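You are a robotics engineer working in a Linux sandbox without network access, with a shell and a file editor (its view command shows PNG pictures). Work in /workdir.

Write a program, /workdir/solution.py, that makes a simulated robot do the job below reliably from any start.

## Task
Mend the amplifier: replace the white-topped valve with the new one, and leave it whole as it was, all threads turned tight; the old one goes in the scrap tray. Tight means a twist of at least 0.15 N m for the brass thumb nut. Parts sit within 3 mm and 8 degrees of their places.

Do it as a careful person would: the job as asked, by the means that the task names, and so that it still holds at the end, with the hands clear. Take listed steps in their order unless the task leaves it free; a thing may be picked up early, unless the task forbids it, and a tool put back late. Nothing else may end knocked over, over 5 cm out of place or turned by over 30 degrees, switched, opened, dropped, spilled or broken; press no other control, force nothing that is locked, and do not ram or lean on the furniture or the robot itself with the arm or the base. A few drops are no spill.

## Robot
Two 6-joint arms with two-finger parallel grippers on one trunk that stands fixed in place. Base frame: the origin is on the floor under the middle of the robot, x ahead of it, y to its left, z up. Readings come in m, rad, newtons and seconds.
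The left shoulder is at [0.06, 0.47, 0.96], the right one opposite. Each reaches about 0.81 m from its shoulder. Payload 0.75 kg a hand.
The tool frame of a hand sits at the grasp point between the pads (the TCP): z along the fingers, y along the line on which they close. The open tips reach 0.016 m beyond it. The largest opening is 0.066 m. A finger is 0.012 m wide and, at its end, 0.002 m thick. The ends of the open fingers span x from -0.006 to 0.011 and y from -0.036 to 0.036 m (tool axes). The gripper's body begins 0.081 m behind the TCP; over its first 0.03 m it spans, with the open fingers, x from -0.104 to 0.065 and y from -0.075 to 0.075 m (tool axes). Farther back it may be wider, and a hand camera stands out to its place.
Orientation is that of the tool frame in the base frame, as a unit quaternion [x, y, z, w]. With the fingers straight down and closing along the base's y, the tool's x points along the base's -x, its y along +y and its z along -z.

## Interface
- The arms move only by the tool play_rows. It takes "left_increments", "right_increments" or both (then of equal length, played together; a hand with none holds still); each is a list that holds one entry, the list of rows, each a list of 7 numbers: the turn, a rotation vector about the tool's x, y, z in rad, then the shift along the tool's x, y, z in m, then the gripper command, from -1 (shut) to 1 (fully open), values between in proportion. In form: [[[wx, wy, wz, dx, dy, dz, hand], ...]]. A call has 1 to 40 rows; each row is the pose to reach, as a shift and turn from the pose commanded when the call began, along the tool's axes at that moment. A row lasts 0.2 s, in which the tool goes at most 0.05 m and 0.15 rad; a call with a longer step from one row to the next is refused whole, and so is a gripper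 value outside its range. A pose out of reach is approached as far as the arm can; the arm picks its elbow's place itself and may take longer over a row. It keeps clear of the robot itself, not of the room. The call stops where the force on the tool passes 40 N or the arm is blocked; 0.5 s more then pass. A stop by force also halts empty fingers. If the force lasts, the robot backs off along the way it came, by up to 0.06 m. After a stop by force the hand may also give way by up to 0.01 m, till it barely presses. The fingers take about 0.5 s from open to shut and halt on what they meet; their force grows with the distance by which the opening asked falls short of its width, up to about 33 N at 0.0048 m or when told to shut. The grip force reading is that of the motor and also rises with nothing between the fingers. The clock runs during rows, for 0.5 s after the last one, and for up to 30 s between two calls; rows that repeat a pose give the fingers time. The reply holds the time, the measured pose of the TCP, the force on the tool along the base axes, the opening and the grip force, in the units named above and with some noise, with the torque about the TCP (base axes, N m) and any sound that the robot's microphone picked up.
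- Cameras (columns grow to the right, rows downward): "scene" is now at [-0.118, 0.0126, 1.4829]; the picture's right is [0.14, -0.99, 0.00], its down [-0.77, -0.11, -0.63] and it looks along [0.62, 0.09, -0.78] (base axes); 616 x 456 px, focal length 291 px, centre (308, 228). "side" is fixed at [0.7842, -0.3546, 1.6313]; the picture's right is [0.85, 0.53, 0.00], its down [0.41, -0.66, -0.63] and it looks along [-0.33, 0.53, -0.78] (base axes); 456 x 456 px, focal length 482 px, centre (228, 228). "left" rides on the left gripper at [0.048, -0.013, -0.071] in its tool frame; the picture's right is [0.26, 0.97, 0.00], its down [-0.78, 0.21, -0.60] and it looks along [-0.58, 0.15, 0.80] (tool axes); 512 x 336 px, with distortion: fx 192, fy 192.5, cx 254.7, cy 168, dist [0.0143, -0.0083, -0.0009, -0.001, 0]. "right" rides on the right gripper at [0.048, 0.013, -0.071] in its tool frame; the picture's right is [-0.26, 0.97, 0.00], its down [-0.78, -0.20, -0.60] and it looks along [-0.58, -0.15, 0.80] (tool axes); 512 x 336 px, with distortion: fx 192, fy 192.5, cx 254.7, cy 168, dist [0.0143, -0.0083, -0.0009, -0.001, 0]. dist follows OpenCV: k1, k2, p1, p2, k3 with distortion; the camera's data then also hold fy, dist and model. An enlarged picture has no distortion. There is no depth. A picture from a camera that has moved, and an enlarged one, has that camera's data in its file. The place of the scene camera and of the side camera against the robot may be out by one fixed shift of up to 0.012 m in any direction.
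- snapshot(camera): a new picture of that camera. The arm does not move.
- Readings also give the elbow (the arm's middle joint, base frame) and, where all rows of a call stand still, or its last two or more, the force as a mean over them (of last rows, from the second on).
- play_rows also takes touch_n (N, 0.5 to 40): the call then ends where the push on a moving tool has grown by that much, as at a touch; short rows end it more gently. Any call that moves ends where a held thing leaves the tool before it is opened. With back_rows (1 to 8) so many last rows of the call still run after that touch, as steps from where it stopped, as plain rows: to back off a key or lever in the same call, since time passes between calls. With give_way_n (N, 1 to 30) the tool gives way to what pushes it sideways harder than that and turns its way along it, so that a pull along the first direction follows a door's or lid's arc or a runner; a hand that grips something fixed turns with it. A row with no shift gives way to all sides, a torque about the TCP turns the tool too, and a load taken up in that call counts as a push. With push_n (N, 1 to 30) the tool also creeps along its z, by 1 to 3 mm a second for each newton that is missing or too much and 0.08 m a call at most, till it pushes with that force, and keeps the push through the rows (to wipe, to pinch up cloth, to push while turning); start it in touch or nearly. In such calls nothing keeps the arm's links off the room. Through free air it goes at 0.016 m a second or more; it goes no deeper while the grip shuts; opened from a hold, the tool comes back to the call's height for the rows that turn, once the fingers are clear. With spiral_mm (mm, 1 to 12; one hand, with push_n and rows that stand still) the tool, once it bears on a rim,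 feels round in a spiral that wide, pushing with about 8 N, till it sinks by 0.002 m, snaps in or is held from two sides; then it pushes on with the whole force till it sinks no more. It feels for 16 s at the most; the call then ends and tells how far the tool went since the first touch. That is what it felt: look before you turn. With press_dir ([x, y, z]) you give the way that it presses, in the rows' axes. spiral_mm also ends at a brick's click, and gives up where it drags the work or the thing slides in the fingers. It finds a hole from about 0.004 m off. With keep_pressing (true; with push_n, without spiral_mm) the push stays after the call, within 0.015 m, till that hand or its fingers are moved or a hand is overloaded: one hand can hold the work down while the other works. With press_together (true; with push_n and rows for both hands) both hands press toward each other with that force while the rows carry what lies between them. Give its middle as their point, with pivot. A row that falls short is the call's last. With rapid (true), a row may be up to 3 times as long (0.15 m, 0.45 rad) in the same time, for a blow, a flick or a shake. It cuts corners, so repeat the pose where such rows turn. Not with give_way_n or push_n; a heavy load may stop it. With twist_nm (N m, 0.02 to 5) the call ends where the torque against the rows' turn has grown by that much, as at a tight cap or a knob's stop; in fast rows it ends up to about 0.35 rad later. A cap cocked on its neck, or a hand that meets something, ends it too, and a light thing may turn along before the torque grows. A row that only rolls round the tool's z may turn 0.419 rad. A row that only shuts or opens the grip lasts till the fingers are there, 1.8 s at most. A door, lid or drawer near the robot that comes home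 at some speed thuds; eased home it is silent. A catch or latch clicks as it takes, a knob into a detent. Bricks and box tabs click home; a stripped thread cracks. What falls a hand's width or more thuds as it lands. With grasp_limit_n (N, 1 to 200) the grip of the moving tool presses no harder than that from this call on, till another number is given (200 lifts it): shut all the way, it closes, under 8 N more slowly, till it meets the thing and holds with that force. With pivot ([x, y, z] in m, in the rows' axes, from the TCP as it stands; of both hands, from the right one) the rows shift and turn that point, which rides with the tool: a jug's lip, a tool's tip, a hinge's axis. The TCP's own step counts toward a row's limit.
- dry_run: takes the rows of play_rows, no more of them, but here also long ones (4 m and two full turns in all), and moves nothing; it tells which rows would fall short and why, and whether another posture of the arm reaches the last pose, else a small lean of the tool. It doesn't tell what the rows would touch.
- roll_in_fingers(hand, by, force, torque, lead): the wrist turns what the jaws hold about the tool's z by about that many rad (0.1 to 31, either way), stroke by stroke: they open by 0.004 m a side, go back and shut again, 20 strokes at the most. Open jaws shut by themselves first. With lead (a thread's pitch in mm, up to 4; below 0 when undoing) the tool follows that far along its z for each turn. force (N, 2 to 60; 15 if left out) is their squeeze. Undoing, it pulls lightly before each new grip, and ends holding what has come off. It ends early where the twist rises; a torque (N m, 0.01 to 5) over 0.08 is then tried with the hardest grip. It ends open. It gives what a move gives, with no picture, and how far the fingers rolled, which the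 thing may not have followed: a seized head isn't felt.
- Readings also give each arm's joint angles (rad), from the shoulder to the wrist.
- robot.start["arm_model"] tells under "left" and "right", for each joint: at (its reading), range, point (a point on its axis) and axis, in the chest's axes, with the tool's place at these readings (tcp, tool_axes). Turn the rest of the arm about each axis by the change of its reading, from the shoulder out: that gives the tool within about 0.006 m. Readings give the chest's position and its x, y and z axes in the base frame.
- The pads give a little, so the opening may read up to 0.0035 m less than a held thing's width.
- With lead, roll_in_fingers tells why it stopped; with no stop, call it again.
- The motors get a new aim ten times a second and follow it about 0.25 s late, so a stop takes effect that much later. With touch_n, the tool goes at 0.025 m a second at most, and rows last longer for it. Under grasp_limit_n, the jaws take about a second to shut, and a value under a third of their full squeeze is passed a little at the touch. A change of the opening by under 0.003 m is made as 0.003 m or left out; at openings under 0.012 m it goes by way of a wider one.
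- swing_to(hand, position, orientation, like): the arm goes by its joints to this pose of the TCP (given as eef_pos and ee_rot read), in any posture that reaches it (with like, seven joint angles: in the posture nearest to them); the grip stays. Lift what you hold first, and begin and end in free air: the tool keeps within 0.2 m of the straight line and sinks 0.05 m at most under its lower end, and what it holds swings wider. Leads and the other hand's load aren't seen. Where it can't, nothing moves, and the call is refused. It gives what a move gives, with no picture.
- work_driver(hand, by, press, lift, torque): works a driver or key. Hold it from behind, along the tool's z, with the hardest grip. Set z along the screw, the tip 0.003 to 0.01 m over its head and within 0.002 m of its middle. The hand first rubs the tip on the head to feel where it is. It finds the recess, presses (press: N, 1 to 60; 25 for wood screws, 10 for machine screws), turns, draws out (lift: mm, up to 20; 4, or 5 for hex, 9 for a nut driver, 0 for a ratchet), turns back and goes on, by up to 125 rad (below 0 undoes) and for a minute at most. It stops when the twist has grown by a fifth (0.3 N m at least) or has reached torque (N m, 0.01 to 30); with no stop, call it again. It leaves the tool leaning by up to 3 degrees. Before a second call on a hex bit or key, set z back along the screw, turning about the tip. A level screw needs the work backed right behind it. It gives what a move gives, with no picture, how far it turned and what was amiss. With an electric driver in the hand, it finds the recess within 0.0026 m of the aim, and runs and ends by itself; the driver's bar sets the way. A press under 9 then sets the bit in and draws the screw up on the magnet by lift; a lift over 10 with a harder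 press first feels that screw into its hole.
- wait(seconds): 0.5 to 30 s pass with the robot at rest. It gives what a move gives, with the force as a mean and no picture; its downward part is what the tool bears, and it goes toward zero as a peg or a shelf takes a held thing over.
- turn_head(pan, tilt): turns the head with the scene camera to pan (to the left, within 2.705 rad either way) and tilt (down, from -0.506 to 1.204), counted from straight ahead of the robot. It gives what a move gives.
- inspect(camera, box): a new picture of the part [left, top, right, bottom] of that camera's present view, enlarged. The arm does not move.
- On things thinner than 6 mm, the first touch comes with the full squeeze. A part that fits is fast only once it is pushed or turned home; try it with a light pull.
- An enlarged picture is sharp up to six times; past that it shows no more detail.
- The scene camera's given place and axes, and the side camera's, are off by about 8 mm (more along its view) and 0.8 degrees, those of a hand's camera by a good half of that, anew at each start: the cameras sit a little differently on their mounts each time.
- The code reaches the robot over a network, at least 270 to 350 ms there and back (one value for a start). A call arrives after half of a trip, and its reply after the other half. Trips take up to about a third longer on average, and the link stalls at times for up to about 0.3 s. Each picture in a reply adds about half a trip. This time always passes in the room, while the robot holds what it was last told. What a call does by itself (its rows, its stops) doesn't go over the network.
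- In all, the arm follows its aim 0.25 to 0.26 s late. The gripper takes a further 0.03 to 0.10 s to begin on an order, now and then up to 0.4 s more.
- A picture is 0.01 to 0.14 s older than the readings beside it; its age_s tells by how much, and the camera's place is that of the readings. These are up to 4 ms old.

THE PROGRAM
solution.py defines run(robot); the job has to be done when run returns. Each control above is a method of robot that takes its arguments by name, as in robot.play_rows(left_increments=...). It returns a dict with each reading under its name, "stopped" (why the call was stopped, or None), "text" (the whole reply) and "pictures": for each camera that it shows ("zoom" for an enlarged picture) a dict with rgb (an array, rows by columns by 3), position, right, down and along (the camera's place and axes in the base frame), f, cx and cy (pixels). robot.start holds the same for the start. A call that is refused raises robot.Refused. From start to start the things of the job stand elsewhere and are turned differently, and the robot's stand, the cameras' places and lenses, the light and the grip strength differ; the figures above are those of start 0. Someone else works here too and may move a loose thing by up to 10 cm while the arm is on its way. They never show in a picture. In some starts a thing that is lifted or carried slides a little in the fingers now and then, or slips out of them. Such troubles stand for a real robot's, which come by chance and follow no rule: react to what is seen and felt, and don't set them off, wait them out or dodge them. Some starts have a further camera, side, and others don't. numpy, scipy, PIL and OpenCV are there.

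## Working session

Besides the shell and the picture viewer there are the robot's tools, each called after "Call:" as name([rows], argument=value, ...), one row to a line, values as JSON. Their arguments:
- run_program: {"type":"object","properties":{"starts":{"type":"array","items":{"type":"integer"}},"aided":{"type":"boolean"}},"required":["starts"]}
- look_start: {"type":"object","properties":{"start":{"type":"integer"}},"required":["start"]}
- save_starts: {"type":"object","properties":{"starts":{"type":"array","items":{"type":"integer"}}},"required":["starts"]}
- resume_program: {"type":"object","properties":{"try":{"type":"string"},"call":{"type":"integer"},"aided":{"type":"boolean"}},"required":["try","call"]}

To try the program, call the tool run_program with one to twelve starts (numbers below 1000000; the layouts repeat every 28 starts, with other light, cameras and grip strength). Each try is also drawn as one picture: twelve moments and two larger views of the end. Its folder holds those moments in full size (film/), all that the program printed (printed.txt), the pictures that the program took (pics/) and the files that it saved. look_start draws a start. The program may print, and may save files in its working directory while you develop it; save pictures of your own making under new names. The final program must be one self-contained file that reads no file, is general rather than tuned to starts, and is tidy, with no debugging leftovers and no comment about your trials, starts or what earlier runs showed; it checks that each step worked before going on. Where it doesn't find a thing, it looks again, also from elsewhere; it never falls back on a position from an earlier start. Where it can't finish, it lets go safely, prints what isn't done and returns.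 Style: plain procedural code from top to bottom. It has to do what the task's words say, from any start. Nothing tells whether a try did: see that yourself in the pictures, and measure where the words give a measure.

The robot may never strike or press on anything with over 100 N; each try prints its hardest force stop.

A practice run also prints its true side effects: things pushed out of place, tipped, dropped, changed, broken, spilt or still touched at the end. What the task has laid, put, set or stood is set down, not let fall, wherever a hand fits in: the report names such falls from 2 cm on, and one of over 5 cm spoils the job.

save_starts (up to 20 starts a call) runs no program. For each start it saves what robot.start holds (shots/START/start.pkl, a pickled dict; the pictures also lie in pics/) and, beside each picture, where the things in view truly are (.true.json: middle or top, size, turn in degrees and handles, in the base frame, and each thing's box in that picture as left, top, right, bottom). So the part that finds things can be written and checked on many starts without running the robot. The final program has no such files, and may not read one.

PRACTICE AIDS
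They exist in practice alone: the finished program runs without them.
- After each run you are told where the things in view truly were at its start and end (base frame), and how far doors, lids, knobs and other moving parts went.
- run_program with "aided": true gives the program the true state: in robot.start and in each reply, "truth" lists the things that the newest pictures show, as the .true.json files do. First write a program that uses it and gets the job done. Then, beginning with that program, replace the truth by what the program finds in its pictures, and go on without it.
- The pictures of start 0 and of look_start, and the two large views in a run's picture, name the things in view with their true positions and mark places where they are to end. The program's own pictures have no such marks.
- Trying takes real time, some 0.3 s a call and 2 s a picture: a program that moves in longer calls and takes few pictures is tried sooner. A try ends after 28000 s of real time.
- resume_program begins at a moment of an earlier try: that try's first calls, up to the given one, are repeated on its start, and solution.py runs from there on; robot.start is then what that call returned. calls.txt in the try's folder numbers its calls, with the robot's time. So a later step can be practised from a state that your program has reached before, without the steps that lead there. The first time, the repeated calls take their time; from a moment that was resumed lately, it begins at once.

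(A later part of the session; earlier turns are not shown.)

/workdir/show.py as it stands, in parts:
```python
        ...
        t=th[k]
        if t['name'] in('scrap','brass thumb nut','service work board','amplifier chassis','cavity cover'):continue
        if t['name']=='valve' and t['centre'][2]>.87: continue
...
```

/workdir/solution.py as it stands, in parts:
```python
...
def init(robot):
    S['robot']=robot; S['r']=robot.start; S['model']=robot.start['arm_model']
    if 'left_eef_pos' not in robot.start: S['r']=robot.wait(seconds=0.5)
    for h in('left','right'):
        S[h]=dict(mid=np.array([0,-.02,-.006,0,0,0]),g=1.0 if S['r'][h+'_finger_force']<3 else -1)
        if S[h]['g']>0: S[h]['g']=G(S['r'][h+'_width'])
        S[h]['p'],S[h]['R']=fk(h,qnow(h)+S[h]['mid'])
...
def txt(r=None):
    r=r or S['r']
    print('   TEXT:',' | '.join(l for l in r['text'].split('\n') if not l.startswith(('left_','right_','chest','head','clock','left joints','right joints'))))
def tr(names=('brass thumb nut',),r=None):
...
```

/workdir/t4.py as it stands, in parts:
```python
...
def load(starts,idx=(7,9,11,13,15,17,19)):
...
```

```bash
mkdir -p /workdir/src && cd /workdir/src && cat > a_base.py <<'E'
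"""Replaces the white-topped valve of the amplifier.

The left hand works on the amplifier; the right hand serves the scrap tray and fetches the new valve.
Things are located by fitting outlines of simple shape models to the hand cameras' pictures. Every look
at the amplifier also refines an estimate of the arms' joint errors, so all poses below are true ones.
Poses are 4x4 matrices, lengths are in metres.
"""
import cv2
import numpy as np
from scipy.spatial import ConvexHull
from scipy.spatial.transform import Rotation

inv, norm = np.linalg.inv, np.linalg.norm
UP = np.array([0.0, 0.0, 1.0])
DOWN = np.diag([-1.0, 1.0, -1.0])
JOINTS = [0, 1, 3, 4, 5, 6]
ROLL_LIMIT = 2.85
WRIST_REACH = 0.57
FINGER_TIP = 0.016

# Heights over the bench top, and places along the bar, in the amplifier's frame (x back, y along the bar).
BENCH_HEIGHT = 0.78
BOARD_TOP = 0.012
CHASSIS_TOP = 0.062
VALVE_SEAT = 0.055
BAR_TOP = 0.152
STUD_Y = 0.085
SOCKET_Y = 0.032

BAR_THICKNESS = 0.008
NUT_HEIGHT = 0.014
VALVE_LENGTH = 0.094

# Colour changes from the outside to the inside of an outline.
RED, YELLOW, BRIGHT, DARK = (1, -1, 0), (1, 1, -2), (1, 1, 1), (-1, -1, -1)

world = {}


class Trouble(Exception):
    """A step that could not be done."""


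# ---------------------------------------------------------------- geometry

def rotation(vector):
    return Rotation.from_rotvec(vector).as_matrix()


def rotation_vector(matrix):
    return Rotation.from_matrix(matrix).as_rotvec()


def frame(position=(0, 0, 0), axes=np.eye(3)):
    pose = np.eye(4)
    pose[:3, :3], pose[:3, 3] = axes, position
    return pose


def spin(angle):
    return frame(axes=rotation(UP * angle))


def apply(pose, points):
    return np.asarray(points, float) @ pose[:3, :3].T + pose[:3, 3]


def raised(pose, height):
    return frame(UP * height) @ pose


def turned_about(pose, vector, centre):
    axes = rotation(vector)
    return frame(centre - axes @ centre, axes) @ pose


def difference(goal, pose):
    """The shift and the turn that take pose to goal."""
    return np.r_[goal[:3, 3] - pose[:3, 3], rotation_vector(goal[:3, :3] @ pose[:3, :3].T)]


def between(start, goal, share):
    step = difference(goal, start) * share
    return frame(start[:3, 3] + step[:3], rotation(step[3:]) @ start[:3, :3])


def unit(vector):
    return np.asarray(vector, float) / max(norm(vector), 1e-12)


def tilt_between(a, b):
    """The smallest turn that takes direction a to direction b."""
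    return unit(np.cross(a, b)) * np.arctan2(norm(np.cross(a, b)), np.dot(a, b))


def heading(direction):
    return np.arctan2(direction[1], direction[0])


def wrap(angle):
    return (angle + np.pi) % (2 * np.pi) - np.pi


def on_amplifier(x=0.0, y=0.0, z=0.0):
    return world["amplifier"] @ frame((x, y, z))


# ---------------------------------------------------------------- shape models

def part(points, cue=None, solid=True, weight=1.0, above=-np.inf):
    """A convex piece of a model. Solid pieces hide others; weight 0 leaves its own outline unused."""
    points = np.array(points, float)
    return {"points": points, "cue": np.zeros(3) if cue is None else unit(cue), "weight": weight, "above": above,
            "faces": np.unique(ConvexHull(points).equations.round(6), axis=0) if solid else None}


def lathe(profile, x=0.0, y=0.0):
    angles = np.arange(40) * 2 * np.pi / 40
    return np.vstack([np.c_[x + r * np.cos(angles), y + r * np.sin(angles), np.full(40, z)] for r, z in profile])


def slab(xs, ys, zs, radius=0.0):
    (x0, x1), (y0, y1) = sorted(xs), sorted(ys)
    corners = [(x1 - radius, y1 - radius), (x0 + radius, y1 - radius),
               (x0 + radius, y0 + radius), (x1 - radius, y0 + radius)]
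    arc = np.linspace(0, np.pi / 2, 6 if radius else 1)
    return np.array([(x + radius * np.cos(a + k * np.pi / 2), y + radius * np.sin(a + k * np.pi / 2), z)
                     for z in zs for k, (x, y) in enumerate(corners) for a in arc])


def placed(pose, model):
    """The model's pieces, carried into the frame in which pose is given."""
    return [dict(p, points=apply(pose, p["points"]), faces=None if p["faces"] is None else p["faces"] @ inv(pose))
            for p in model]


def screens(model):
    return [dict(p, weight=0) for p in model if p["faces"] is not None]


def finger_tips(opening):
    sections = [((-0.0013, 0.0086), (0.0, 0.0018), FINGER_TIP), ((-0.0154, 0.0166), (0.0038, 0.0194), -0.024)]
    return [part([(x, side * (opening / 2 + y), z) for xs, ys, z in sections for x in xs for y in ys],
                 DARK, above=-0.023) for side in (-1, 1)]


def whole_fingers(opening):
    sections = [((-0.0015, 0.009), (0.0, 0.002), FINGER_TIP), ((-0.028, 0.03), (0.005, 0.05), -0.055)]
    return [part([(x, side * (opening / 2 + y), z) for xs, ys, z in sections for x in xs for y in ys], weight=0)
            for side in (-1, 1)]


# The nut's and the bar's origins lie in the middle of their top faces, a valve's at the end of its spigot.
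NUT = [part(lathe([(0.01205, 0)]), (1, 2, -1), solid=False, weight=2),
       part(lathe([(0.00324, 0)]), DARK, solid=False, weight=2),
       part(lathe([(0.0125, -0.0005), (0.0125, -0.012)]), weight=0)]
BAR = [part(slab((-0.019, 0.019), (-0.098, 0.098), (-BAR_THICKNESS, 0), 0.006), RED),
       *(part(lathe([(0.0133, 0)], 0, y), (-1, 1, 0), solid=False) for y in (-SOCKET_Y, SOCKET_Y))]
VALVE = [part(lathe([(0.016, 0.012), (0.016, 0.028)]), DARK),
         part(lathe([(0.0145, 0.028), (0.0145, 0.082), (0.012, 0.089), (0.007, 0.093), (0.001, 0.094)]), DARK)]
CHASSIS = [part(slab((-0.0352, 0.1143), (-0.125, 0.125), [CHASSIS_TOP]), solid=False),
           part(lathe([(0.0137, 0.1098)], 0.0845), BRIGHT, solid=False, weight=0.5),
           part(lathe([(0.0137, 0.109), (0.0137, CHASSIS_TOP)], 0.0845), weight=0),
           part(slab((0.065, 0.095), (0.04, 0.11), [0.1213]), solid=False, weight=0.5),
           part(slab((0.065, 0.095), (-0.04, -0.11), [0.1213]), solid=False, weight=0.5),
           *(part(slab((0.055, 0.105), (side * 0.04, side * 0.11), (CHASSIS_TOP, 0.12)), weight=0) for side in (-1, 1)),
           *(part(lathe([(0.0179, CHASSIS_TOP), (0.0179, 0.0718)], 0, y), BRIGHT) for y in (-SOCKET_Y, SOCKET_Y))]


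def amplifier_model():
    """The amplifier with the parts that are on it now."""
    model = list(CHASSIS)
    for side in world["valves"]:
        model += screens(placed(frame((0, side * SOCKET_Y, VALVE_SEAT)), VALVE))
    if world["bar on"]:
        model += placed(frame((0, 0, BAR_TOP)), BAR)
    for side in world["nuts"]:
        model += placed(frame((0, side * STUD_Y, BAR_TOP + NUT_HEIGHT)), NUT)
    return model


E
cat > b_vision.py <<'E'
# ---------------------------------------------------------------- fitting models to pictures

def project(camera, points):
    local = apply(inv(camera["pose"]), points)
    return local[..., :2] / np.maximum(local[..., 2:], 1e-3) * camera["f"] + camera["centre"]


def sample(image, pixels):
    pixels = pixels.astype(np.float32)
    return cv2.remap(image, pixels[..., 0], pixels[..., 1], cv2.INTER_LINEAR, borderMode=cv2.BORDER_REPLICATE)


def hidden(camera, points, pieces):
    """Which of the points lie behind one of the solid pieces."""
    eye = camera["pose"][:3, 3]
    rays = points - eye
    last = 1 - 0.002 / norm(rays, axis=1)
    result = np.zeros(len(points), bool)
    for faces in (p["faces"] for p in pieces if p["faces"] is not None):
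        rate = rays @ faces[:, :3].T
        crossing = (0.0007 - faces[:, 3] - faces[:, :3] @ eye) / np.where(np.abs(rate) < 1e-12, 1e-12, rate)
        enter = np.where(rate < 0, crossing, 0).max(axis=1).clip(0)
        result |= enter < np.minimum(np.where(rate >= 0, crossing, 1).min(axis=1), last)
    return result


def outline(camera, pose, model, step=4.0):
    """Visible outline points of a model: world places, outward normals in the picture, cues and weights."""
    height, width = camera["image"].shape[:2]
    pieces, rows = placed(pose, model), [np.zeros((0, 9))]
    for piece in pieces:
        corners = piece["points"]
        depth = apply(inv(camera["pose"]), corners)[:, 2]
        if not piece["weight"] or depth.min() < 0.004:
            continue
        pixels = project(camera, corners)
        hull = cv2.convexHull(pixels.astype(np.float32), returnPoints=False)[:, 0]
        sides = pixels[np.roll(hull, -1)] - pixels[hull]
        lengths = norm(sides, axis=1) + 1e-9
        run_up = np.r_[0, np.cumsum(lengths)]
        stations = np.arange(step / 2, run_up[-1], step)
        k = np.searchsorted(run_up, stations) - 1
        a, b, share = hull[k], np.roll(hull, -1)[k], (stations - run_up[k]) / lengths[k]
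        share = share * depth[a] / (share * depth[a] + (1 - share) * depth[b])
        points = corners[a] + (corners[b] - corners[a]) * share[:, None]
        spots = project(camera, points)
        keep = (spots > 3).all(axis=1) & (spots < (width - 4, height - 4)).all(axis=1)
        keep &= apply(inv(pose), points)[:, 2] > piece["above"]
        keep[keep] = ~hidden(camera, points[keep], [p for p in pieces if p is not piece] + camera["screens"])
        normals = np.c_[sides[k, 1], -sides[k, 0]] / lengths[k, None]
        rows.append(np.c_[points, normals, np.tile(np.r_[piece["cue"], piece["weight"]], (len(k), 1))][keep])
    rows = np.vstack(rows)
    return rows[:, :3], rows[:, 3:5], rows[:, 5:8], rows[:, 8]


def contrast(change, cues):
    return np.where(cues.any(axis=1)[:, None], np.einsum("nsc,nc->ns", change, cues), norm(change, axis=2))


def find_edges(camera, pixels, normals, cues, reach):
    """For each outline point, how far along its normal the picture's edge lies, and how clear it is."""
    steps = np.arange(-reach - 1.5, reach + 1.6, 0.5)
    along = np.c_[-normals[:, 1], normals[:, 0]]
    profile = sum(sample(camera["image"], (pixels + k * along)[:, None] + steps[:, None] * normals[:, None])
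                  for k in (-1.2, 0, 1.2)) / 3
    edge = contrast(profile[:, :-4] - profile[:, 4:], cues)
    before, middle, after, steps = edge[:, :-2], edge[:, 1:-1], edge[:, 2:], steps[3:-3]
    peaks = (middle >= before) & (middle > after)
    best = (peaks * np.sqrt(middle.clip(0)) * np.exp(-0.5 * (steps / reach) ** 2)).argmax(axis=1)
    a, b, c, found = (values[np.arange(len(best)), best] for values in (before, middle, after, peaks))
    offset = steps[best] + 0.25 * np.clip((a - c) / np.minimum(a - 2 * b + c, -1e-6), -1, 1)
    return offset, np.clip((b - 3) / 15, 0, 1) * found


def fit(cameras, pose, model, spread, about=(0, 0, 0), reaches=(10, 7, 5, 3, 2, 2)):
    """Moves a model onto the pictures' edges, held to its first pose by spread (3 shifts and 3 turns).

    Returns the pose and the share of the outline that lies on an edge.
    """
    first, prior, quality = pose, np.diag(np.asarray(spread, float) ** -2), 0.0
    for reach in reaches:
        views = []
        for camera in cameras:
            points, normals, cues, weights = outline(camera, pose, model)
            if len(points) >= 12:
                pixels = project(camera, points)
                offset, clarity = find_edges(camera, pixels, normals, cues, reach)
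                views.append((camera, apply(inv(pose), points), normals, pixels + offset[:, None] * normals,
                              clarity, weights))
        if not views:
            return first, 0.0
        for round_ in range(5):
            centre = apply(pose, about)
            matrix, vector, hits = prior.copy(), prior @ difference(first @ frame(about), pose @ frame(about)), []
            for camera, local, normals, targets, clarity, weights in views:
                points = apply(pose, local)
                seen = apply(inv(camera["pose"]), points)
                error = ((targets - project(camera, points)) * normals).sum(axis=1)
                slope = np.c_[normals, -(normals * seen[:, :2]).sum(axis=1) / seen[:, 2]] * camera["f"] / seen[:, 2:]
                slope = slope @ camera["pose"][:3, :3].T
                jacobian = np.c_[slope, np.cross(points - centre, slope)]
                trust = clarity * weights / (1 + (error / max(0.5, reach * 0.5 * 0.7 ** round_)) ** 2) ** 2
                matrix += jacobian.T @ (jacobian * trust[:, None])
                vector += jacobian.T @ (trust * error)
                hits.append(clarity * (np.abs(error) < 1))
            step = np.linalg.solve(matrix, vector)
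            pose, quality = frame(step[:3]) @ turned_about(pose, step[3:], centre), np.concatenate(hits).mean()
    show(cameras, pose, model, quality)  #DEV
    return pose, quality


def slide(camera, pose, model, reach):
    """Shifts a model across the picture, by up to reach pixels, to where it fits best; returns pose and score."""
    points, normals, cues, weights = outline(camera, pose, model, 6.0)
    if len(points) < 8:
        return pose, 0.0
    pixels, image = project(camera, points), cv2.GaussianBlur(camera["image"], (0, 0), 1.5)
    shifts = np.mgrid[-reach:reach + 1:2, -reach:reach + 1:2].reshape(2, -1).T
    change = sample(image, (pixels - 2 * normals)[:, None] + shifts) - sample(image, (pixels + 2 * normals)[:, None] + shifts)
    scores = weights @ np.tanh(contrast(change, cues) / np.where(cues.any(axis=1), 30, 60)[:, None]) / weights.sum()
    depth = np.median(apply(inv(camera["pose"]), points)[:, 2])
    return frame(camera["pose"][:3, :2] @ shifts[scores.argmax()] * depth / camera["f"]) @ pose, scores.max()


def overhead(camera, centre, size, pixel):
    """The picture, redrawn as a far camera straight above centre would see the level plane through centre."""
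    count = int(size / pixel)
    grid = (np.mgrid[:count, :count].transpose(1, 2, 0) - count // 2) * pixel
    plane = (centre + np.stack([-grid[..., 1], grid[..., 0], 0 * grid[..., 0]], axis=-1))
    pixels = project(camera, plane)
    valid = (pixels > 1).all(axis=2) & (pixels < np.array(camera["image"].shape[1::-1]) - 2).all(axis=2)
    valid[valid] = ~hidden(camera, plane[valid], camera["screens"])
    return {"image": sample(camera["image"], pixels), "pose": frame(centre + 10 * UP, DOWN), "f": 10 / pixel,
            "centre": np.full(2, count // 2), "screens": [], "valid": valid, "plane": plane}


def candidates(camera, model, postures, centre, size, cue, count=4, pixel=0.0015):
    """The likeliest poses of a thing that lies, in one of the postures, within a square around centre."""
    top = overhead(camera, np.asarray(centre, float), size, pixel)
    shade = cv2.GaussianBlur(top["image"] @ unit(cue).astype(np.float32), (0, 0), 1.2)
    slope = np.stack(np.gradient(shade)[::-1], axis=-1)
    valid = cv2.erode(top["valid"].astype(np.uint8), np.ones((7, 7), np.uint8))
    slope = (slope * (valid / (norm(slope, axis=2) + 3))[..., None]).astype(np.float32)
    scores = []
    for posture in postures:
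        points, normals, cues, _ = outline(top, frame(centre) @ posture, model, 1.0)
        offsets = np.round(project(top, points) - top["centre"]).astype(int)
        half = np.abs(offsets).max()
        kernel = np.zeros((2 * half + 1, 2 * half + 1, 2), np.float32)
        np.add.at(kernel, (offsets[:, 1] + half, offsets[:, 0] + half), -normals * np.sign(cues @ cue)[:, None])
        scores.append(sum(cv2.filter2D(slope[..., k], -1, kernel[..., k], borderType=cv2.BORDER_CONSTANT)
                          for k in (0, 1)) / len(points))
    best, which, found = np.max(scores, axis=0), np.argmax(scores, axis=0), []
    for _ in range(count):
        spot = np.unravel_index(best.argmax(), best.shape)
        if best[spot] > 0.15:
            found.append(frame(top["plane"][spot]) @ postures[which[spot]])
            log('candidate', np.round(best[spot], 2), top["plane"][spot])  #DEV
        best[norm(top["plane"] - top["plane"][spot], axis=2) < 0.015] = 0
    return found


def colour_at(camera, points):
    return np.median(sample(camera["image"], project(camera, points)[None])[0], axis=0)


E
cat > c_motion.py <<'E'
# ---------------------------------------------------------------- the arms

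def kinematics(arm, joints):
    """The tool pose that the robot reads at these joint angles, and its Jacobian."""
    pose, axes, points = world["chest"], [], []
    for angle, (at, axis, point) in zip(joints, arm["joints"]):
        axes.append(pose[:3, :3] @ axis)
        points.append(apply(pose, point))
        pose = pose @ turned_about(np.eye(4), axis * (angle - at), point)
    pose = pose @ arm["tool"]
    return pose, np.c_[np.cross(axes, pose[:3, 3] - np.array(points)), axes].T


def joints_for(arm, pose, joints):
    for _ in range(80):
        reached, jacobian = kinematics(arm, joints)
        error = difference(pose, reached)
        if norm(error) < 1e-5:
            return joints
        step = np.linalg.solve(jacobian.T @ jacobian + 1e-6 * np.eye(6), jacobian.T @ error)
        joints = joints + step * min(1, 0.3 / np.abs(step).max())
    raise Trouble(f"a pose is out of the {arm['name']} arm's reach")


def reading(arm, name):
    return world["reply"][f"{arm['name']}_{name}"]


def read_pose(arm):
    return frame(reading(arm, "eef_pos"), Rotation.from_quat(reading(arm, "ee_rot")).as_matrix())


def read_joints(arm):
    return joints_for(arm, read_pose(arm), np.array(reading(arm, "joint angles"))[JOINTS])


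def true_pose(arm, joints=None):
    error = world["errors"][arm["errors"]]
    return frame(error[6:]) @ kinematics(arm, (read_joints(arm) if joints is None else joints) + error[:6])[0]


def true_joints_for(arm, pose, joints):
    error = world["errors"][arm["errors"]]
    return joints_for(arm, frame(-error[6:]) @ pose, joints + error[:6]) - error[:6]


def picture_pose(picture):
    axes = np.array([picture["right"], picture["down"], picture["along"]]).T
    return frame(picture["position"], Rotation.from_matrix(axes).as_matrix())


def set_up(robot):
    """Reads the arms' build. The errors are the amplifier's place and turn, then 6 joints and a shift an arm."""
    start = robot.start
    world.update({"robot": robot, "reply": start, "errors": np.zeros(22), "doubt": np.zeros((22, 22)),
                  "chest": frame(start["chest position"]), "valves": {-1, 1}, "nuts": {-1, 1}, "bar on": True})
    world["doubt"][:4, :4] = np.diag([0.03, 0.03, 0.03, 0.2]) ** 2
    for name, errors in (("left", slice(4, 13)), ("right", slice(13, 22))):
        model = start["arm_model"][name]
        arm = world[name] = {
            "name": name, "errors": errors, "grip": 1.0, "held": None,
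            "joints": [(model["at"][j], unit(model["axis"][j]), np.array(model["point"][j])) for j in JOINTS],
            "ranges": np.array(model["range"])[JOINTS], "shoulder": apply(world["chest"], model["point"][1]),
            "tool": frame(model["tcp"], Rotation.from_matrix(np.array(model["tool_axes"]).T).as_matrix()),
            "sag": np.array([0, -0.02, -0.006, 0, 0, 0])}
        arm["given mount"] = arm["mount"] = inv(read_pose(arm)) @ picture_pose(start["pictures"][name])
        arm["aim"], jacobian = kinematics(arm, read_joints(arm) + arm["sag"])
        at_tip = np.c_[jacobian[:3], np.eye(3)] / 0.005
        spread = np.array([0.025, 0.01, 0.01, 0.05, 0.035, 0.04, 0.004, 0.004, 0.003])
        world["doubt"][errors, errors] = inv(np.diag(spread ** -2) + at_tip.T @ at_tip)


def play(arm, aims, **options):
    """Plays commanded poses as rows; returns why the call was cut short, or None."""
    rows, last = [], np.zeros(3)
    for aim in aims:
        step = inv(arm["aim"]) @ aim
        turn = rotation_vector(step[:3, :3])
        last = min((turn + unit(turn) * 2 * np.pi * k for k in (-1, 0, 1)), key=lambda v: norm(v - last))
        rows.append([float(value) for value in (*last, *step[:3, 3], arm["grip"])])
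    reply = world["reply"] = world["robot"].play_rows(**{arm["name"] + "_increments": [rows]}, **options)
    stop = reply["stopped"] or ("out of reach" if "out of reach" in reply["text"] else None)
    arm["aim"] = read_pose(arm) if stop else aims[-1]
    said(arm, stop)  #DEV
    return stop


def slack(arm):
    """How far each joint's command has to lead it, beyond its sag, before friction lets it move."""
    pose = read_pose(arm)
    radius = norm((apply(pose, (0, 0, -0.1)) - arm["shoulder"])[:2])
    return np.array([0.0025, 0.017 + (radius - 0.39) * 0.035, 0.007, 0.002, 0.003, 0.003])


def follow(arm, path, free=True):
    """Leads the joints along a path. In free air, what is left over at its end tells how the joints sag."""
    lead, band, aims = joints_for(arm, arm["aim"], path[0]) - path[0], slack(arm), [arm["aim"]]
    travel = np.abs(path[-1] - path[0])
    least = np.where(travel > 0.0015, np.minimum(0.0015, 0.3 * travel / len(path)), 0.0015)
    for before, after in zip(path, path[1:]):
        way = np.sign(after - before) * (np.abs(after - before) > least)
        lead = np.where(way != 0, arm["sag"] + way * band, np.clip(lead, arm["sag"] - band / 2, arm["sag"] + band / 2))
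        last, aim = aims[-1], kinematics(arm, after + lead)[0]
        step = difference(aim, last)
        count = int(max(norm(step[:3]) / 0.048, norm(step[3:]) / 0.145)) + 1
        aims += [between(last, aim, (k + 1) / count) for k in range(count)]
    aims = aims[1:] + aims[-1:]
    for first in range(0, len(aims), 40):
        stop = play(arm, aims[first:first + 40])
        if stop:
            return stop
    if free:
        joints = read_joints(arm)
        lead = joints_for(arm, arm["aim"], joints) - joints
        moved = (joints - path[0]) * way > 0.003
        arm["sag"] = np.where(moved, arm["sag"] + 0.7 * (lead - way * band - arm["sag"]),
                              np.clip(arm["sag"], lead - band, lead + band))
    return None


def route(arm, goal, stride=0.04, joints=None):
    """Joint angles along the straight way to a pose; the wrist rolls the way round that its range allows."""
    path = [read_joints(arm) if joints is None else joints]
    start = true_pose(arm, path[0])
    tilt = tilt_between(start[:3, 2], goal[:3, 2])
    unrolled = frame(goal[:3, 3], rotation(tilt) @ start[:3, :3])
    count = int(max(norm(goal[:3, 3] - start[:3, 3]) / stride, norm(tilt) / 0.12)) + 1
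    for k in range(count):
        path.append(true_joints_for(arm, between(start, unrolled, (k + 1) / count), path[-1]))
    path = np.array(path)
    roll_left = rotation_vector(unrolled[:3, :3].T @ goal[:3, :3])[2]
    path[:, 5] = np.linspace(path[0, 5], wrap(path[-1, 5] - roll_left), len(path))
    if ((path[1:] < arm["ranges"][:, 0] + 0.03) | (path[1:] > arm["ranges"][:, 1] - 0.03)).any():
        raise Trouble(f"a pose is beyond the {arm['name']} arm's joints")
    return path


def move(arm, goal, stride=0.04, within=None, height_within=0.0015):
    """Goes to a pose through free air; with within, it is corrected until it is that near sideways."""
    for _ in range(3):
        stop = follow(arm, route(arm, goal, stride))
        if not stop:
            break
    else:
        raise Trouble(f"the {arm['name']} arm was stopped: {stop}")
    for _ in range(6 if within else 0):
        error = difference(goal, true_pose(arm))
        if norm(error[:2]) < within and abs(error[2]) < height_within and norm(error[3:]) < 0.02:
            break
        joints, care = read_joints(arm), np.diag([1, 1, 1, 0.05, 0.05, 0.05])
        system = np.vstack([care @ kinematics(arm, joints)[1], np.diag([0.01, 0.03, 0.08, 0.03, 0.01, 0.003])])
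        follow(arm, [joints, joints + np.linalg.lstsq(system, np.r_[care @ error, np.zeros(6)], rcond=None)[0]])
    if within: log('move', _, np.round(difference(goal, true_pose(arm)) * 1e3, 1))  #DEV


def nudge(arm, shift, stride=0.004):
    """Shifts a hand that may be touching something, and returns how far it got along that way."""
    start = true_pose(arm)
    follow(arm, route(arm, frame(shift) @ start, stride), free=False)
    return difference(true_pose(arm), start)[:3] @ unit(shift)


def relaxed_aim(arm):
    return kinematics(arm, read_joints(arm) + arm["sag"])[0]


def open_hand(arm, opening):
    arm["grip"], arm["held"] = float(np.clip(opening / 0.033 - 1, -1, 1)), None
    play(arm, [relaxed_aim(arm)] * 3)


def shut_hand(arm, force):
    """Shuts the fingers and returns how far apart they stay."""
    arm["grip"] = -1.0
    play(arm, [relaxed_aim(arm)] * 5, grasp_limit_n=force)
    return reading(arm, "width")


def roll(arm, angle, step=0.4, **options):
    """Rolls the wrist about the tool's z, which is clockwise seen from above."""
    count = int(abs(angle) / step) + 1
    return play(arm, [arm["aim"] @ spin(angle * min(k + 1, count) / count) for k in range(count + 1)], **options)


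def roll_to(arm, joint_angle, **options):
    return roll(arm, joints_for(arm, arm["aim"], read_joints(arm))[5] - joint_angle, **options)


def outward(arm, point):
    return unit((point - arm["shoulder"]) * (1, 1, 0))


def reaching(arm, point, yaw=None, reach=WRIST_REACH):
    """The tool at a point, fingers down and leaning outward as far as the arm's reach demands.

    At yaw 0 the camera is on the robot's side; with no yaw it is on the shoulder's side.
    """
    point = np.asarray(point, float)
    out = outward(arm, point)
    for lean in np.radians(np.arange(61)):
        axes = rotation(np.cross(out, UP) * lean) @ rotation(UP * (heading(out) if yaw is None else yaw)) @ DOWN
        if norm(point - 0.2 * axes[:, 2] - arm["shoulder"]) <= reach:
            break
    return frame(point, axes)


# ---------------------------------------------------------------- looking with the hands

def photograph(arm, target=None, width=300):
    """A picture from a hand's camera: the whole view, or a part of that width around a point."""
    box = [0, 0, 512, 336]
    if target is not None:
        whole = {"pose": true_pose(arm) @ arm["mount"], "f": 192.0, "centre": np.array([256, 168])}
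        half = np.array([width, width * 336 / 512]) / 2
        middle = np.clip(project(whole, np.asarray(target, float)), half, (512, 336) - half)
        box = [int(value) for value in (*(middle - half), *(middle + half))]
    picture = world["robot"].inspect(camera=arm["name"], box=box)
    truth(picture)  #DEV
    picture = picture["pictures"]["zoom"]
    joints = joints_for(arm, picture_pose(picture) @ inv(arm["given mount"]), read_joints(arm))
    tool = true_pose(arm, joints)
    return {"image": picture["rgb"].astype(np.float32), "pose": tool @ arm["mount"], "f": picture["f"],
            "centre": np.array([picture["cx"], picture["cy"]]), "joints": joints, "tool": tool,
            "screens": placed(tool, whole_fingers(reading(arm, "width")))}


def calibrate_camera(arm):
    """Finds how the camera sits on the hand from its view of the open fingers, against changing backgrounds."""
    brightest, model = 0, finger_tips(reading(arm, "width"))
    for turn in (0, -0.7, -0.7, -0.7, 2.8, 0.7):
        if turn:
            roll(arm, turn)
        camera = photograph(arm, apply(true_pose(arm), (0, 0.003, 0)), 280)
        brightest = np.maximum(brightest, camera["image"])
        camera.update(image=brightest, pose=arm["given mount"], screens=[])
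        guesses = [slide(camera, frame(camera["pose"][:3, 2] * depth), model, 40)
                   for depth in np.arange(-0.018, 0.0181, 0.003)]
        pose, quality = fit([camera], max(guesses, key=lambda g: g[1])[0], model, [0.005] * 3 + [0.006] * 3)
        log('fingers', arm['name'], quality, pose[:3, 3] * 1e3, np.degrees(rotation_vector(pose[:3, :3])))  #DEV
        if quality > 0.95 or (turn == 0.7 and quality > 0.7):
            arm["mount"] = inv(pose) @ arm["given mount"]
            return
    raise Trouble(f"the {arm['name']} camera does not show its fingers clearly")


def correct_errors(arm, camera, seen):
    """One Kalman step on the amplifier's place and the arm's errors, from where the arm saw the amplifier."""
    tool, amplifier, errors, doubt = camera["tool"], world["amplifier"], world["errors"], world["doubt"]
    effect = np.zeros((6, 22))
    effect[:3, :3] = -np.eye(3)
    effect[:, 3] = -np.r_[np.cross(UP, tool[:3, 3] - amplifier[:3, 3]), UP]
    effect[:, arm["errors"]] = np.c_[kinematics(arm, camera["joints"])[1], np.eye(6)[:, :3]]
    doubt[arm["errors"], arm["errors"]] += np.diag([0.002] * 6 + [0.0006] * 3) ** 2
    noise = np.diag([0.0002] * 3 + [0.003] * 3) ** 2
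    gain = doubt @ effect.T @ inv(effect @ doubt @ effect.T + noise)
    surprise = difference(amplifier @ inv(seen) @ tool, tool)
    log('surprise', np.round(surprise[:3] * 1e3, 1), np.round(np.degrees(surprise[3:]), 2))  #DEV
    step = gain @ surprise
    errors += step
    doubt -= gain @ effect @ doubt
    world["amplifier"] = frame(step[:3]) @ amplifier @ spin(step[3])
    camera_shift = true_pose(arm, camera["joints"]) @ inv(tool)
    camera.update(tool=camera_shift @ tool, pose=camera_shift @ camera["pose"],
                  screens=placed(camera_shift, camera["screens"]))


def sight_amplifier(arm, camera, reach=16):
    """Corrects the arm's errors from a picture of the amplifier; returns whether that showed it well enough."""
    model, spread = amplifier_model(), [0.01] * 3 + [0.06] * 3
    middle = apply(inv(world["amplifier"]), camera["tool"][:3, 3])
    best, best_quality = None, 0.6
    for guess in (world["amplifier"], slide(camera, world["amplifier"], model, reach)[0]):
        pose, quality = fit([camera], guess, model, spread, middle)
        if quality > best_quality:
            best, best_quality = pose, quality
        if quality > 0.85:
            break
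    log('amp', np.round(best_quality, 2))  #DEV
    if best is not None:
        correct_errors(arm, camera, best)
    return best is not None


def find_amplifier(arm):
    """Looks for the red bar from one place after another, and fits the whole amplifier there."""
    model, postures = amplifier_model(), [spin(a) for a in np.radians(np.arange(-90, 90, 4))]
    for x, y in ((0.36, 0.12), (0.44, 0.14), (0.3, 0.05), (0.42, 0.3), (0.36, -0.04)):
        move(arm, reaching(arm, (x, y, BENCH_HEIGHT + 0.33), 0))
        camera = photograph(arm)
        guesses = candidates(camera, BAR, postures, (x + 0.03, y, BENCH_HEIGHT + BAR_TOP), 0.6, RED, 2)
        fits = [fit([camera], raised(guess, -BAR_TOP) @ spin(flip), model, [0.02] * 3 + [0.08] * 3, (0, 0, BAR_TOP))
                for guess in guesses for flip in (0, np.pi)]
        pose, quality = max(fits, key=lambda f: f[1], default=(None, 0))
        if quality > 0.6:
            level = turned_about(pose, tilt_between(pose[:3, 2], UP), camera["tool"][:3, 3])
            world["amplifier"] = level
            correct_errors(arm, camera, pose)
            return
    raise Trouble("the amplifier was not found")


E
cat > ../dev.py <<'E'


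# ======================= dev harness
import pickle, os
np.set_printoptions(precision=4, suppress=True, linewidth=200)
DEV = {'n': 0, 'shots': 0, 'truth': {}, 'show': True}
def log(*a): print(f"[{DEV['n']} t{world['reply']['clock']:.0f}]", *a)
def said(arm, stop):
    t = ' | '.join(l for l in world['reply']['text'].split('\n') if l and not l.startswith(('left_', 'right_', 'chest', 'head', 'clock', 'left joints', 'right joints', 'Played', 'played')))
    if stop or 'sound' in t.lower() or 'heard' in t.lower(): log('SAID', arm['name'], stop, '::', t[:300])
def truth(r):
    DEV['last'] = r.get('truth', [])
    for t in r.get('truth', []): DEV['truth'][t['name']] = [u for u in r['truth'] if u['name'] == t['name']]
def tr(*names):
    return [(t['name'][:6], t.get('centre'), t.get('yaw'), t.get('tilt')) for t in DEV.get('last', []) if t['name'] in names]
def state(arm, tag=''):
    p = inv(world['amplifier']) @ true_pose(arm)
    log(tag, arm['name'][0], 'p', np.round(p[:3, 3] * 1e3, 1), 'q6 %.2f' % read_joints(arm)[5], 'lead', np.round((joints_for(arm, arm['aim'], read_joints(arm)) - read_joints(arm)) * 1e3).astype(int), 'F', reading(arm, 'force'), 'T', reading(arm, 'torque'), 'w', reading(arm, 'width'), reading(arm, 'finger_force'))
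def overlay(camera, pose, model, s=1.5):
    im = cv2.resize((255 * (camera['image'][..., ::-1] / 255) ** .8).astype(np.uint8), None, fx=s, fy=s, interpolation=cv2.INTER_CUBIC)
    P, n, c, w = outline(camera, pose, model)
    if len(P):
        uv = project(camera, P); off, w = find_edges(camera, uv, n, c, 2)
        for q, o, a in zip(uv, off, w):
            cv2.circle(im, tuple(np.round(((q + .5) * s - .5) * 16).astype(int).tolist()), 14, (0, 255, 0) if abs(o) < 1 and a > .3 else (255, 0, 255), -1, cv2.LINE_AA, 4)
    return im
def show(cameras, pose, model, quality):
    if not DEV['show']: return
    for camera in cameras:
        im = overlay(camera, pose, model); cv2.putText(im, 'q%.2f' % quality, (5, im.shape[0] - 8), 0, .6, (0, 255, 255), 2)
        DEV['shots'] += 1; cv2.imwrite(f"f{DEV['n']:04d}_{DEV['shots']:03d}.jpg", im, [1, 88])
def keep(camera, tag, **more):
    pickle.dump(dict(camera=dict(camera, image=camera['image'].astype(np.uint8)), amplifier=world.get('amplifier'), truth=DEV.get('last'), **more), open(f"k{DEV['n']:04d}_{tag}.pkl", 'wb'))
def checkpoint(name):
    pickle.dump(({k: v for k, v in world.items() if k != 'robot'}, DEV['n']), open(f'cp_{name}.pkl', 'wb')); log('CHECKPOINT', name)
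def restore(robot, path):
    w, DEV['n'] = pickle.load(open(path, 'rb')); world.update(w); world['robot'] = robot
class Counted:
    def __init__(s, r): s.r = r; s.start = r.start; s.Refused = r.Refused
    def __getattr__(s, k):
        f = getattr(s.r, k)
        def g(**kw):
            out = f(**kw); DEV['n'] += 1; return out
        return g
E
cat > ../build.py <<'E'
import sys,glob,re
src=''.join(open(f).read() for f in sorted(glob.glob('/workdir/src/*.py')))
if sys.argv[1]=='final':
    src=''.join(l for l in src.splitlines(True) if not l.rstrip().endswith('#DEV'))
    open('/workdir/solution.py','w').write(src.rstrip()+'\n')
else:
    dev=open('/workdir/dev.py').read()
    open('/workdir/devlib.py','w').write(src+dev)
    if sys.argv[1]!='lib': open('/workdir/solution.py','w').write(src+dev+open(sys.argv[1]).read())
E
cd /workdir && cat > e1.py <<'E'
def nut_grip(arm, side, lift=0.0):
    top = on_amplifier(0, side * STUD_Y, BAR_TOP + NUT_HEIGHT + lift)[:3, 3]
    tool = reaching(arm, top + 0.005 * UP)
    return frame(top - 0.0055 * UP - 0.010 * tool[:3, 2], tool[:3, :3])
def peek(arm, tag):
    photograph(arm, apply(true_pose(arm), (0, 0, 0.01)), 120); state(arm, tag); log('   ', tr('brass thumb nut'))
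def run(robot):
    robot = Counted(robot); set_up(robot); L, R = world['left'], world['right']
    move(R, reaching(R, (0.3, -0.3, 1.08), 0)); move(L, reaching(L, (0.36, 0.12, 1.11), 0))
    calibrate_camera(L); calibrate_camera(R); find_amplifier(L)
    log(world['amplifier'][:3, 3], np.degrees(heading(world['amplifier'][:3, 0])))
    side = 1
    for h in (0.07, 0.03):
        g = nut_grip(L, side); move(L, reaching(L, g[:3, 3] + h * UP))
        sight_amplifier(L, photograph(L, on_amplifier(0, side * 0.06, BAR_TOP)[:3, 3]))
    log(world['amplifier'][:3, 3], np.degrees(heading(world['amplifier'][:3, 0])), world['errors'][4:13])
    open_hand(L, 0.038)
    move(L, nut_grip(L, side), 0.01, 0.0007); checkpoint('atnut')
    for k in range(9):
        open_hand(L, 0.036); roll_to(L, -ROLL_LIMIT); shut_hand(L, 25)
        if k == 0:
            for i in range(6): roll(L, -0.02); state(L, 'loosen')
        roll_to(L, ROLL_LIMIT); peek(L, f'stroke {k}')
        if k >= 4:
            d = nudge(L, 0.007 * UP); log('pull', d)
            if d > 0.004: break
    checkpoint('off'); peek(L, 'off')
    nudge(L, 0.02 * UP); roll_to(L, 0); c = photograph(L, on_amplifier(0, side * 0.07, BAR_TOP)[:3, 3]); keep(c, 'heldnut')
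    roll_to(L, ROLL_LIMIT)
    move(L, frame(nut_grip(L, side, 0.011)[:3, 3], true_pose(L)[:3, :3]), 0.005, 0.0005); peek(L, 'hover')
    log('down', nudge(L, -0.009 * UP)); peek(L, 'down')
    for k in range(9):
        stop = roll_to(L, -ROLL_LIMIT, step=0.3, twist_nm=0.1); peek(L, f'on {k}')
        if stop: break
        log('pull', nudge(L, 0.006 * UP) if k < 2 else 0)
        open_hand(L, 0.036); roll_to(L, ROLL_LIMIT); shut_hand(L, 25)
    checkpoint('snug')
    for i in range(25): roll(L, 0.03); state(L, 'tighten'); log(world['reply']['text'][:0])
    peek(L, 'end')
E
python3 build.py e1.py && python3 -c "import solution"
```

```text
(no output)
```

Call:
run_program(starts=[3,9], aided=true)

```text
start 3: the program ran to its end; ended at 180 s after 107 calls; force stops 1, the hardest at 45 N; side effects: va nut0 is still touched; picture: runs/018_start3/film.png
truly, at the start (base frame, m): retainer bar middle [0.33, 0.09, 0.928], turned -90.0 degrees; valve middle [0.33, 0.122, 0.882], turned -90.0 degrees; valve middle [0.503, -0.137, 0.795], turned 13.0 degrees; brass thumb nut middle [0.33, 0.175, 0.939], turned -90.0 degrees; brass thumb nut middle [0.33, 0.005, 0.939], turned -90.0 degrees; white-topped valve middle [0.33, 0.058, 0.882], turned -90.0 degrees; scrap top [0.341, -0.164, 0.796], turned 88.0 degrees; scrap tray middle [0.341, -0.164, 0.807], turned 88.0 degrees; amplifier chassis middle [0.364, 0.09, 0.865], turned -90.0 degrees; service work board middle [0.36, 0.08, 0.793], turned -90.0 degrees; cavity cover middle [0.653, 0.14, 0.932], turned -90.0 degrees; yellow guitar plug middle [0.559, -0.175, 0.787], turned 64.0 degrees; lithium cell middle [0.55, -0.28, 0.819], turned -10.0 degrees
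truly, at the end (base frame, m): retainer bar middle [0.33, 0.09, 0.928], turned -90.0 degrees; valve middle [0.33, 0.122, 0.882], turned -90.0 degrees; valve middle [0.503, -0.137, 0.795], turned 13.0 degrees; brass thumb nut middle [0.33, 0.176, 0.946], turned -140.0 degrees; brass thumb nut middle [0.33, 0.005, 0.939], turned -90.0 degrees; white-topped valve middle [0.33, 0.058, 0.882], turned -90.0 degrees; scrap top [0.341, -0.164, 0.796], turned 88.0 degrees; amplifier chassis middle [0.364, 0.09, 0.865], turned -90.0 degrees; service work board middle [0.36, 0.08, 0.793], turned -90.0 degrees; scrap tray middle [0.341, -0.164, 0.807], turned 88.0 degrees; cavity cover middle [0.653, 0.14, 0.932], turned -90.0 degrees; job sheet middle [0.35, -0.415, 0.781], its own corners [[0.266, -0.382, 0.78], [0.291, -0.484, 0.781], [0.434, -0.448, 0.78], [0.409, -0.346, 0.78]], 100% lying open; truss rod wrench middle [0.551, 0.429, 0.8], turned -8.0 degrees; lithium cell middle [0.55, -0.28, 0.819], turned -10.0 degrees; lithium cell middle [0.55, -0.34, 0.819], turned 30.0 degrees; mixing cup middle [0.52, -0.45, 0.808], turned -90.0 degrees
2, 0.13, 0.07] w 0.0211 22.4
[91 t160] 
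[92 t162] tighten l p [ -0.3  87.7 167.9] q6 2.30 lead [  0  -1   1   4   0 -35] F [-0.8, 0.4, 0.9] T [0.04, 0.12, 0.05] w 0.0211 22.7
[92 t162] 
[93 t163] tighten l p [ -0.2  87.7 168. ] q6 2.25 lead [  3  -1   2  -2  -1 -22] F [-0.3, -0.5, 0.8] T [-0.01, -0.13, 0.02] w 0.0211 23.1
[93 t163] 
[94 t164] tighten l p [ -0.4  87.9 168. ] q6 2.23 lead [  3  -1   2  -2  -3 -31] F [-1.7, 2.7, -1.8] T [-0.31, -0.15, 0.01] w 0.0211 23.1
[94 t164] 
[95 t165] tighten l p [ -0.2  87.6 168. ] q6 2.20 lead [  3   0   1  -1   1 -24] F [0.3, -0.5, 3.8] T [0.22, 0.16, 0.13] w 0.0211 23.5
[95 t165] 
[96 t167] tighten l p [ -0.3  88.  168. ] q6 2.18 lead [  2   0   1   1   0 -36] F [1.6, -0.8, 1.9] T [0.0, 0.07, 0.07] w 0.0211 22.8
[96 t167] 
[97 t168] tighten l p [ -0.2  87.9 167.9] q6 2.14 lead [  3   0   0  -1   1 -33] F [4.1, -5.0, 3.6] T [0.14, 0.17, 0.12] w 0.0211 23.3
[97 t168] 
[98 t169] tighten l p [ -0.2  88.  167.9] q6 2.12 lead [  2   1   0   2   2 -34] F [2.6, -1.1, 2.5] T [0.22, 0.17, 0.07] w 0.0211 22.7
[98 t169] 
[99 t170] tighten l p [ -0.2  87.8 167.9] q6 2.09 lead [  0   0   1   4   0 -37] F [-2.9, 4.8, -1.2] T [-0.35, -0.17, 0.06] w 0.0211 23.0
[99 t170] 
[100 t172] tighten l p [ -0.5  87.6 168. ] q6 2.05 lead [  1  -1   2   0  -1 -28] F [-1.1, 0.8, -1.0] T [0.03, -0.1, -0.02] w 0.0208 22.5
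[100 t172] 
[101 t173] tighten l p [ -0.4  87.7 168. ] q6 2.03 lead [  1   0   1   1   0 -34] F [1.9, -1.4, 1.0] T [0.11, 0.1, 0.07] w 0.0211 22.4
[101 t173] 
[102 t174] tighten l p [ -0.3  87.6 168. ] q6 1.99 lead [  2   0   1  -1   0 -29] F [3.4, -1.7, 2.5] T [0.18, 0.24, 0.09] w 0.0211 22.7
[102 t174] 
[103 t175] tighten l p [ -0.3  87.7 168. ] q6 1.96 lead [  0   0   2   3   0 -32] F [-2.0, 5.0, -3.9] T [-0.3, -0.14, 0.07] w 0.0208 22.5
[103 t175] 
[104 t176] tighten l p [ -0.3  87.7 168. ] q6 1.93 lead [  1   0   1   2   1 -26] F [-0.3, 0.4, -0.4] T [0.13, -0.04, -0.01] w 0.0208 22.7
[104 t176] 
[105 t178] tighten l p [ -0.2  87.6 168.1] q6 1.90 lead [  2  -1   3   0  -2 -31] F [-0.4, -0.2, 0.5] T [0.15, 0.19, 0.03] w 0.0208 22.2
[105 t178] 
[106 t179] tighten l p [ -0.   87.8 168.1] q6 1.87 lead [  1   0   2   3   0 -31] F [-4.5, 6.4, -3.1] T [-0.3, -0.12, 0.04] w 0.0208 21.6
[106 t179] 
[107 t179] end l p [ -0.   87.8 168.1] q6 1.87 lead [  1   0   2   3   0 -31] F [-4.5, 6.4, -3.1] T [-0.3, -0.12, 0.04] w 0.0208 21.6
[107 t179]     [('brass ', [0.33, 0.176, 0.945], -140.0, 0), ('brass ', [0.33, 0.005, 0.939], -90.0, 0)]

start 9: the program ran to its end; ended at 175 s after 103 calls; force stops 1, the hardest at 46 N; side effects: va bar is still touched; va nut0 is still touched; picture: runs/018_start9/film.png
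truly, at the start (base frame, m): retainer bar middle [0.43, 0.09, 0.928], turned -90.0 degrees; valve middle [0.43, 0.122, 0.882], turned -90.0 degrees; valve middle [0.605, -0.098, 0.795], turned 37.0 degrees; brass thumb nut middle [0.43, 0.175, 0.939], turned -90.0 degrees; brass thumb nut middle [0.43, 0.005, 0.939], turned -90.0 degrees; white-topped valve middle [0.43, 0.058, 0.882], turned -90.0 degrees; scrap top [0.461, -0.183, 0.796], turned -42.0 degrees; amplifier leaflet middle [0.485, 0.58, 0.913], turned -90.0 degrees; scrap tray middle [0.461, -0.183, 0.807], turned -42.0 degrees; amplifier chassis middle [0.464, 0.09, 0.865], turned -90.0 degrees; service work board middle [0.46, 0.08, 0.793], turned -90.0 degrees; wax tin middle [0.45, 1.01, 0.788], turned -90.0 degrees; cross-head screwdriver middle [0.675, 0.792, 0.79], turned -97.0 degrees
truly, at the end (base frame, m): retainer bar middle [0.431, 0.089, 0.928], turned -90.0 degrees; valve middle [0.43, 0.121, 0.882], turned -90.0 degrees; valve middle [0.605, -0.098, 0.795], turned 37.0 degrees; brass thumb nut middle [0.43, 0.174, 0.944], turned 42.0 degrees; brass thumb nut middle [0.43, 0.004, 0.939], turned -90.0 degrees; white-topped valve middle [0.43, 0.057, 0.882], turned -90.0 degrees; scrap top [0.461, -0.183, 0.796], turned -42.0 degrees; amplifier chassis middle [0.464, 0.089, 0.865], turned -90.0 degrees; service work board middle [0.46, 0.08, 0.793], turned -90.0 degrees; cavity cover middle [0.753, 0.14, 0.932], turned -90.0 degrees; scrap tray middle [0.461, -0.183, 0.807], turned -42.0 degrees; truss rod wrench middle [0.651, 0.429, 0.8], turned -8.0 degrees; job sheet middle [0.45, -0.415, 0.781], its own corners [[0.365, -0.382, 0.78], [0.391, -0.484, 0.781], [0.534, -0.448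, 0.78], [0.509, -0.346, 0.78]], 100% lying open; dusting cloth middle [0.699, 0.442, 0.842], its own corners [[0.657, 0.438, 0.81], [0.704, 0.392, 0.838], [0.76, 0.46, 0.845], [0.702, 0.422, 0.843]], 66% lying open; polishing rag middle [0.731, 0.42, 0.843], its own corners [[0.659, 0.419, 0.843], [0.736, 0.388, 0.817], [0.791, 0.427, 0.822], [0.731, 0.425, 0.845]], 80% lying open; amplifier leaflet middle [0.485, 0.58, 0.913], turned -90.0 degrees
286 21.8
[87 t155] 
[88 t157] tighten l p [ -3.4  93.1 168. ] q6 2.36 lead [  7   0   1   5  -5 -66] F [-7.0, 10.1, -4.2] T [-0.18, -0.13, 0.14] w 0.0285 21.3
[88 t157] 
[89 t158] tighten l p [ -3.1  93.6 168. ] q6 2.33 lead [  9   0   1   3  -5 -69] F [0.7, 3.0, 2.8] T [0.01, 0.36, 0.2] w 0.0283 21.9
[89 t158] 
[90 t159] tighten l p [ -2.7  94.  168. ] q6 2.30 lead [  9   0   1   6  -5 -71] F [-8.1, 11.5, -4.1] T [-0.26, -0.02, 0.2] w 0.0283 21.4
[90 t159] 
[91 t160] tighten l p [ -2.4  94.3 167.9] q6 2.28 lead [ 10   1  -1   4  -2 -75] F [3.8, 1.4, 7.8] T [0.24, 0.25, 0.28] w 0.0283 21.7
[91 t160] 
[92 t162] tighten l p [ -2.4  94.5 168. ] q6 2.25 lead [ 10   2  -2   5  -2 -75] F [0.7, 5.7, 3.7] T [-0.15, -0.16, 0.28] w 0.0285 21.8
[92 t162] 
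[93 t163] tighten l p [ -2.3  94.9 168.1] q6 2.22 lead [ 11   1   0   5  -4 -73] F [-7.1, 11.3, -2.4] T [-0.1, -0.15, 0.25] w 0.0285 21.5
[93 t163] 
[94 t164] tighten l p [ -2.   95.4 168.3] q6 2.19 lead [ 13   1   0   4  -5 -76] F [1.4, 2.9, 4.8] T [0.16, 0.36, 0.39] w 0.0285 21.4
[94 t164] 
[95 t165] tighten l p [ -1.8  95.8 168.4] q6 2.15 lead [ 13   1   1   5  -7 -72] F [-8.4, 13.0, -2.8] T [-0.04, -0.09, 0.23] w 0.0285 22.1
[95 t165] 
[96 t166] tighten l p [ -1.3  96.  168.3] q6 2.13 lead [ 14   1   1   6  -5 -76] F [2.5, 3.4, 6.2] T [0.17, 0.38, 0.35] w 0.0285 22.2
[96 t166] 
[97 t168] tighten l p [ -1.1  96.3 168.4] q6 2.10 lead [ 15   1   1   4  -6 -78] F [-4.8, 10.7, -0.7] T [-0.02, 0.36, 0.38] w 0.0282 21.2
[97 t168] 
[98 t169] tighten l p [ -1.1  96.3 168.4] q6 2.10 lead [  15    1    1    4   -5 -106] F [-7.3, 13.1, -5.6] T [-0.16, 0.28, 0.74] w 0.0282 21.0
[98 t169] 
[99 t170] tighten l p [ -0.9  96.1 168.4] q6 2.08 lead [  15    1    1    5   -4 -115] F [3.2, 3.5, 1.2] T [0.15, 0.75, 1.0] w 0.0285 22.1
[99 t170] 
[100 t172] tighten l p [ -0.6  95.5 168.5] q6 2.04 lead [  14    1    2    5   -2 -110] F [6.4, -0.2, 6.8] T [0.18, 0.76, 0.95] w 0.0288 22.6
[100 t172] 
[101 t173] tighten l p [ -0.3  95.  168.4] q6 2.01 lead [  15    2    0    3    2 -110] F [11.0, -3.8, 9.2] T [0.22, 0.8, 0.87] w 0.029 23.4
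[101 t173] 
[102 t174] tighten l p [ -0.3  94.6 168.4] q6 1.98 lead [  14    1    2    4    2 -109] F [1.1, 4.0, -1.0] T [0.27, 0.62, 0.95] w 0.0293 24.6
[102 t174] 
[103 t174] end l p [ -0.3  94.6 168.4] q6 1.98 lead [  14    1    2    4    2 -109] F [1.1, 4.0, -1.0] T [0.27, 0.62, 0.95] w 0.0293 24.6
[103 t174]     [('brass ', [0.43, 0.174, 0.944], 42.0, 0), ('brass ', [0.43, 0.004, 0.939], -90.0, 0)]
```

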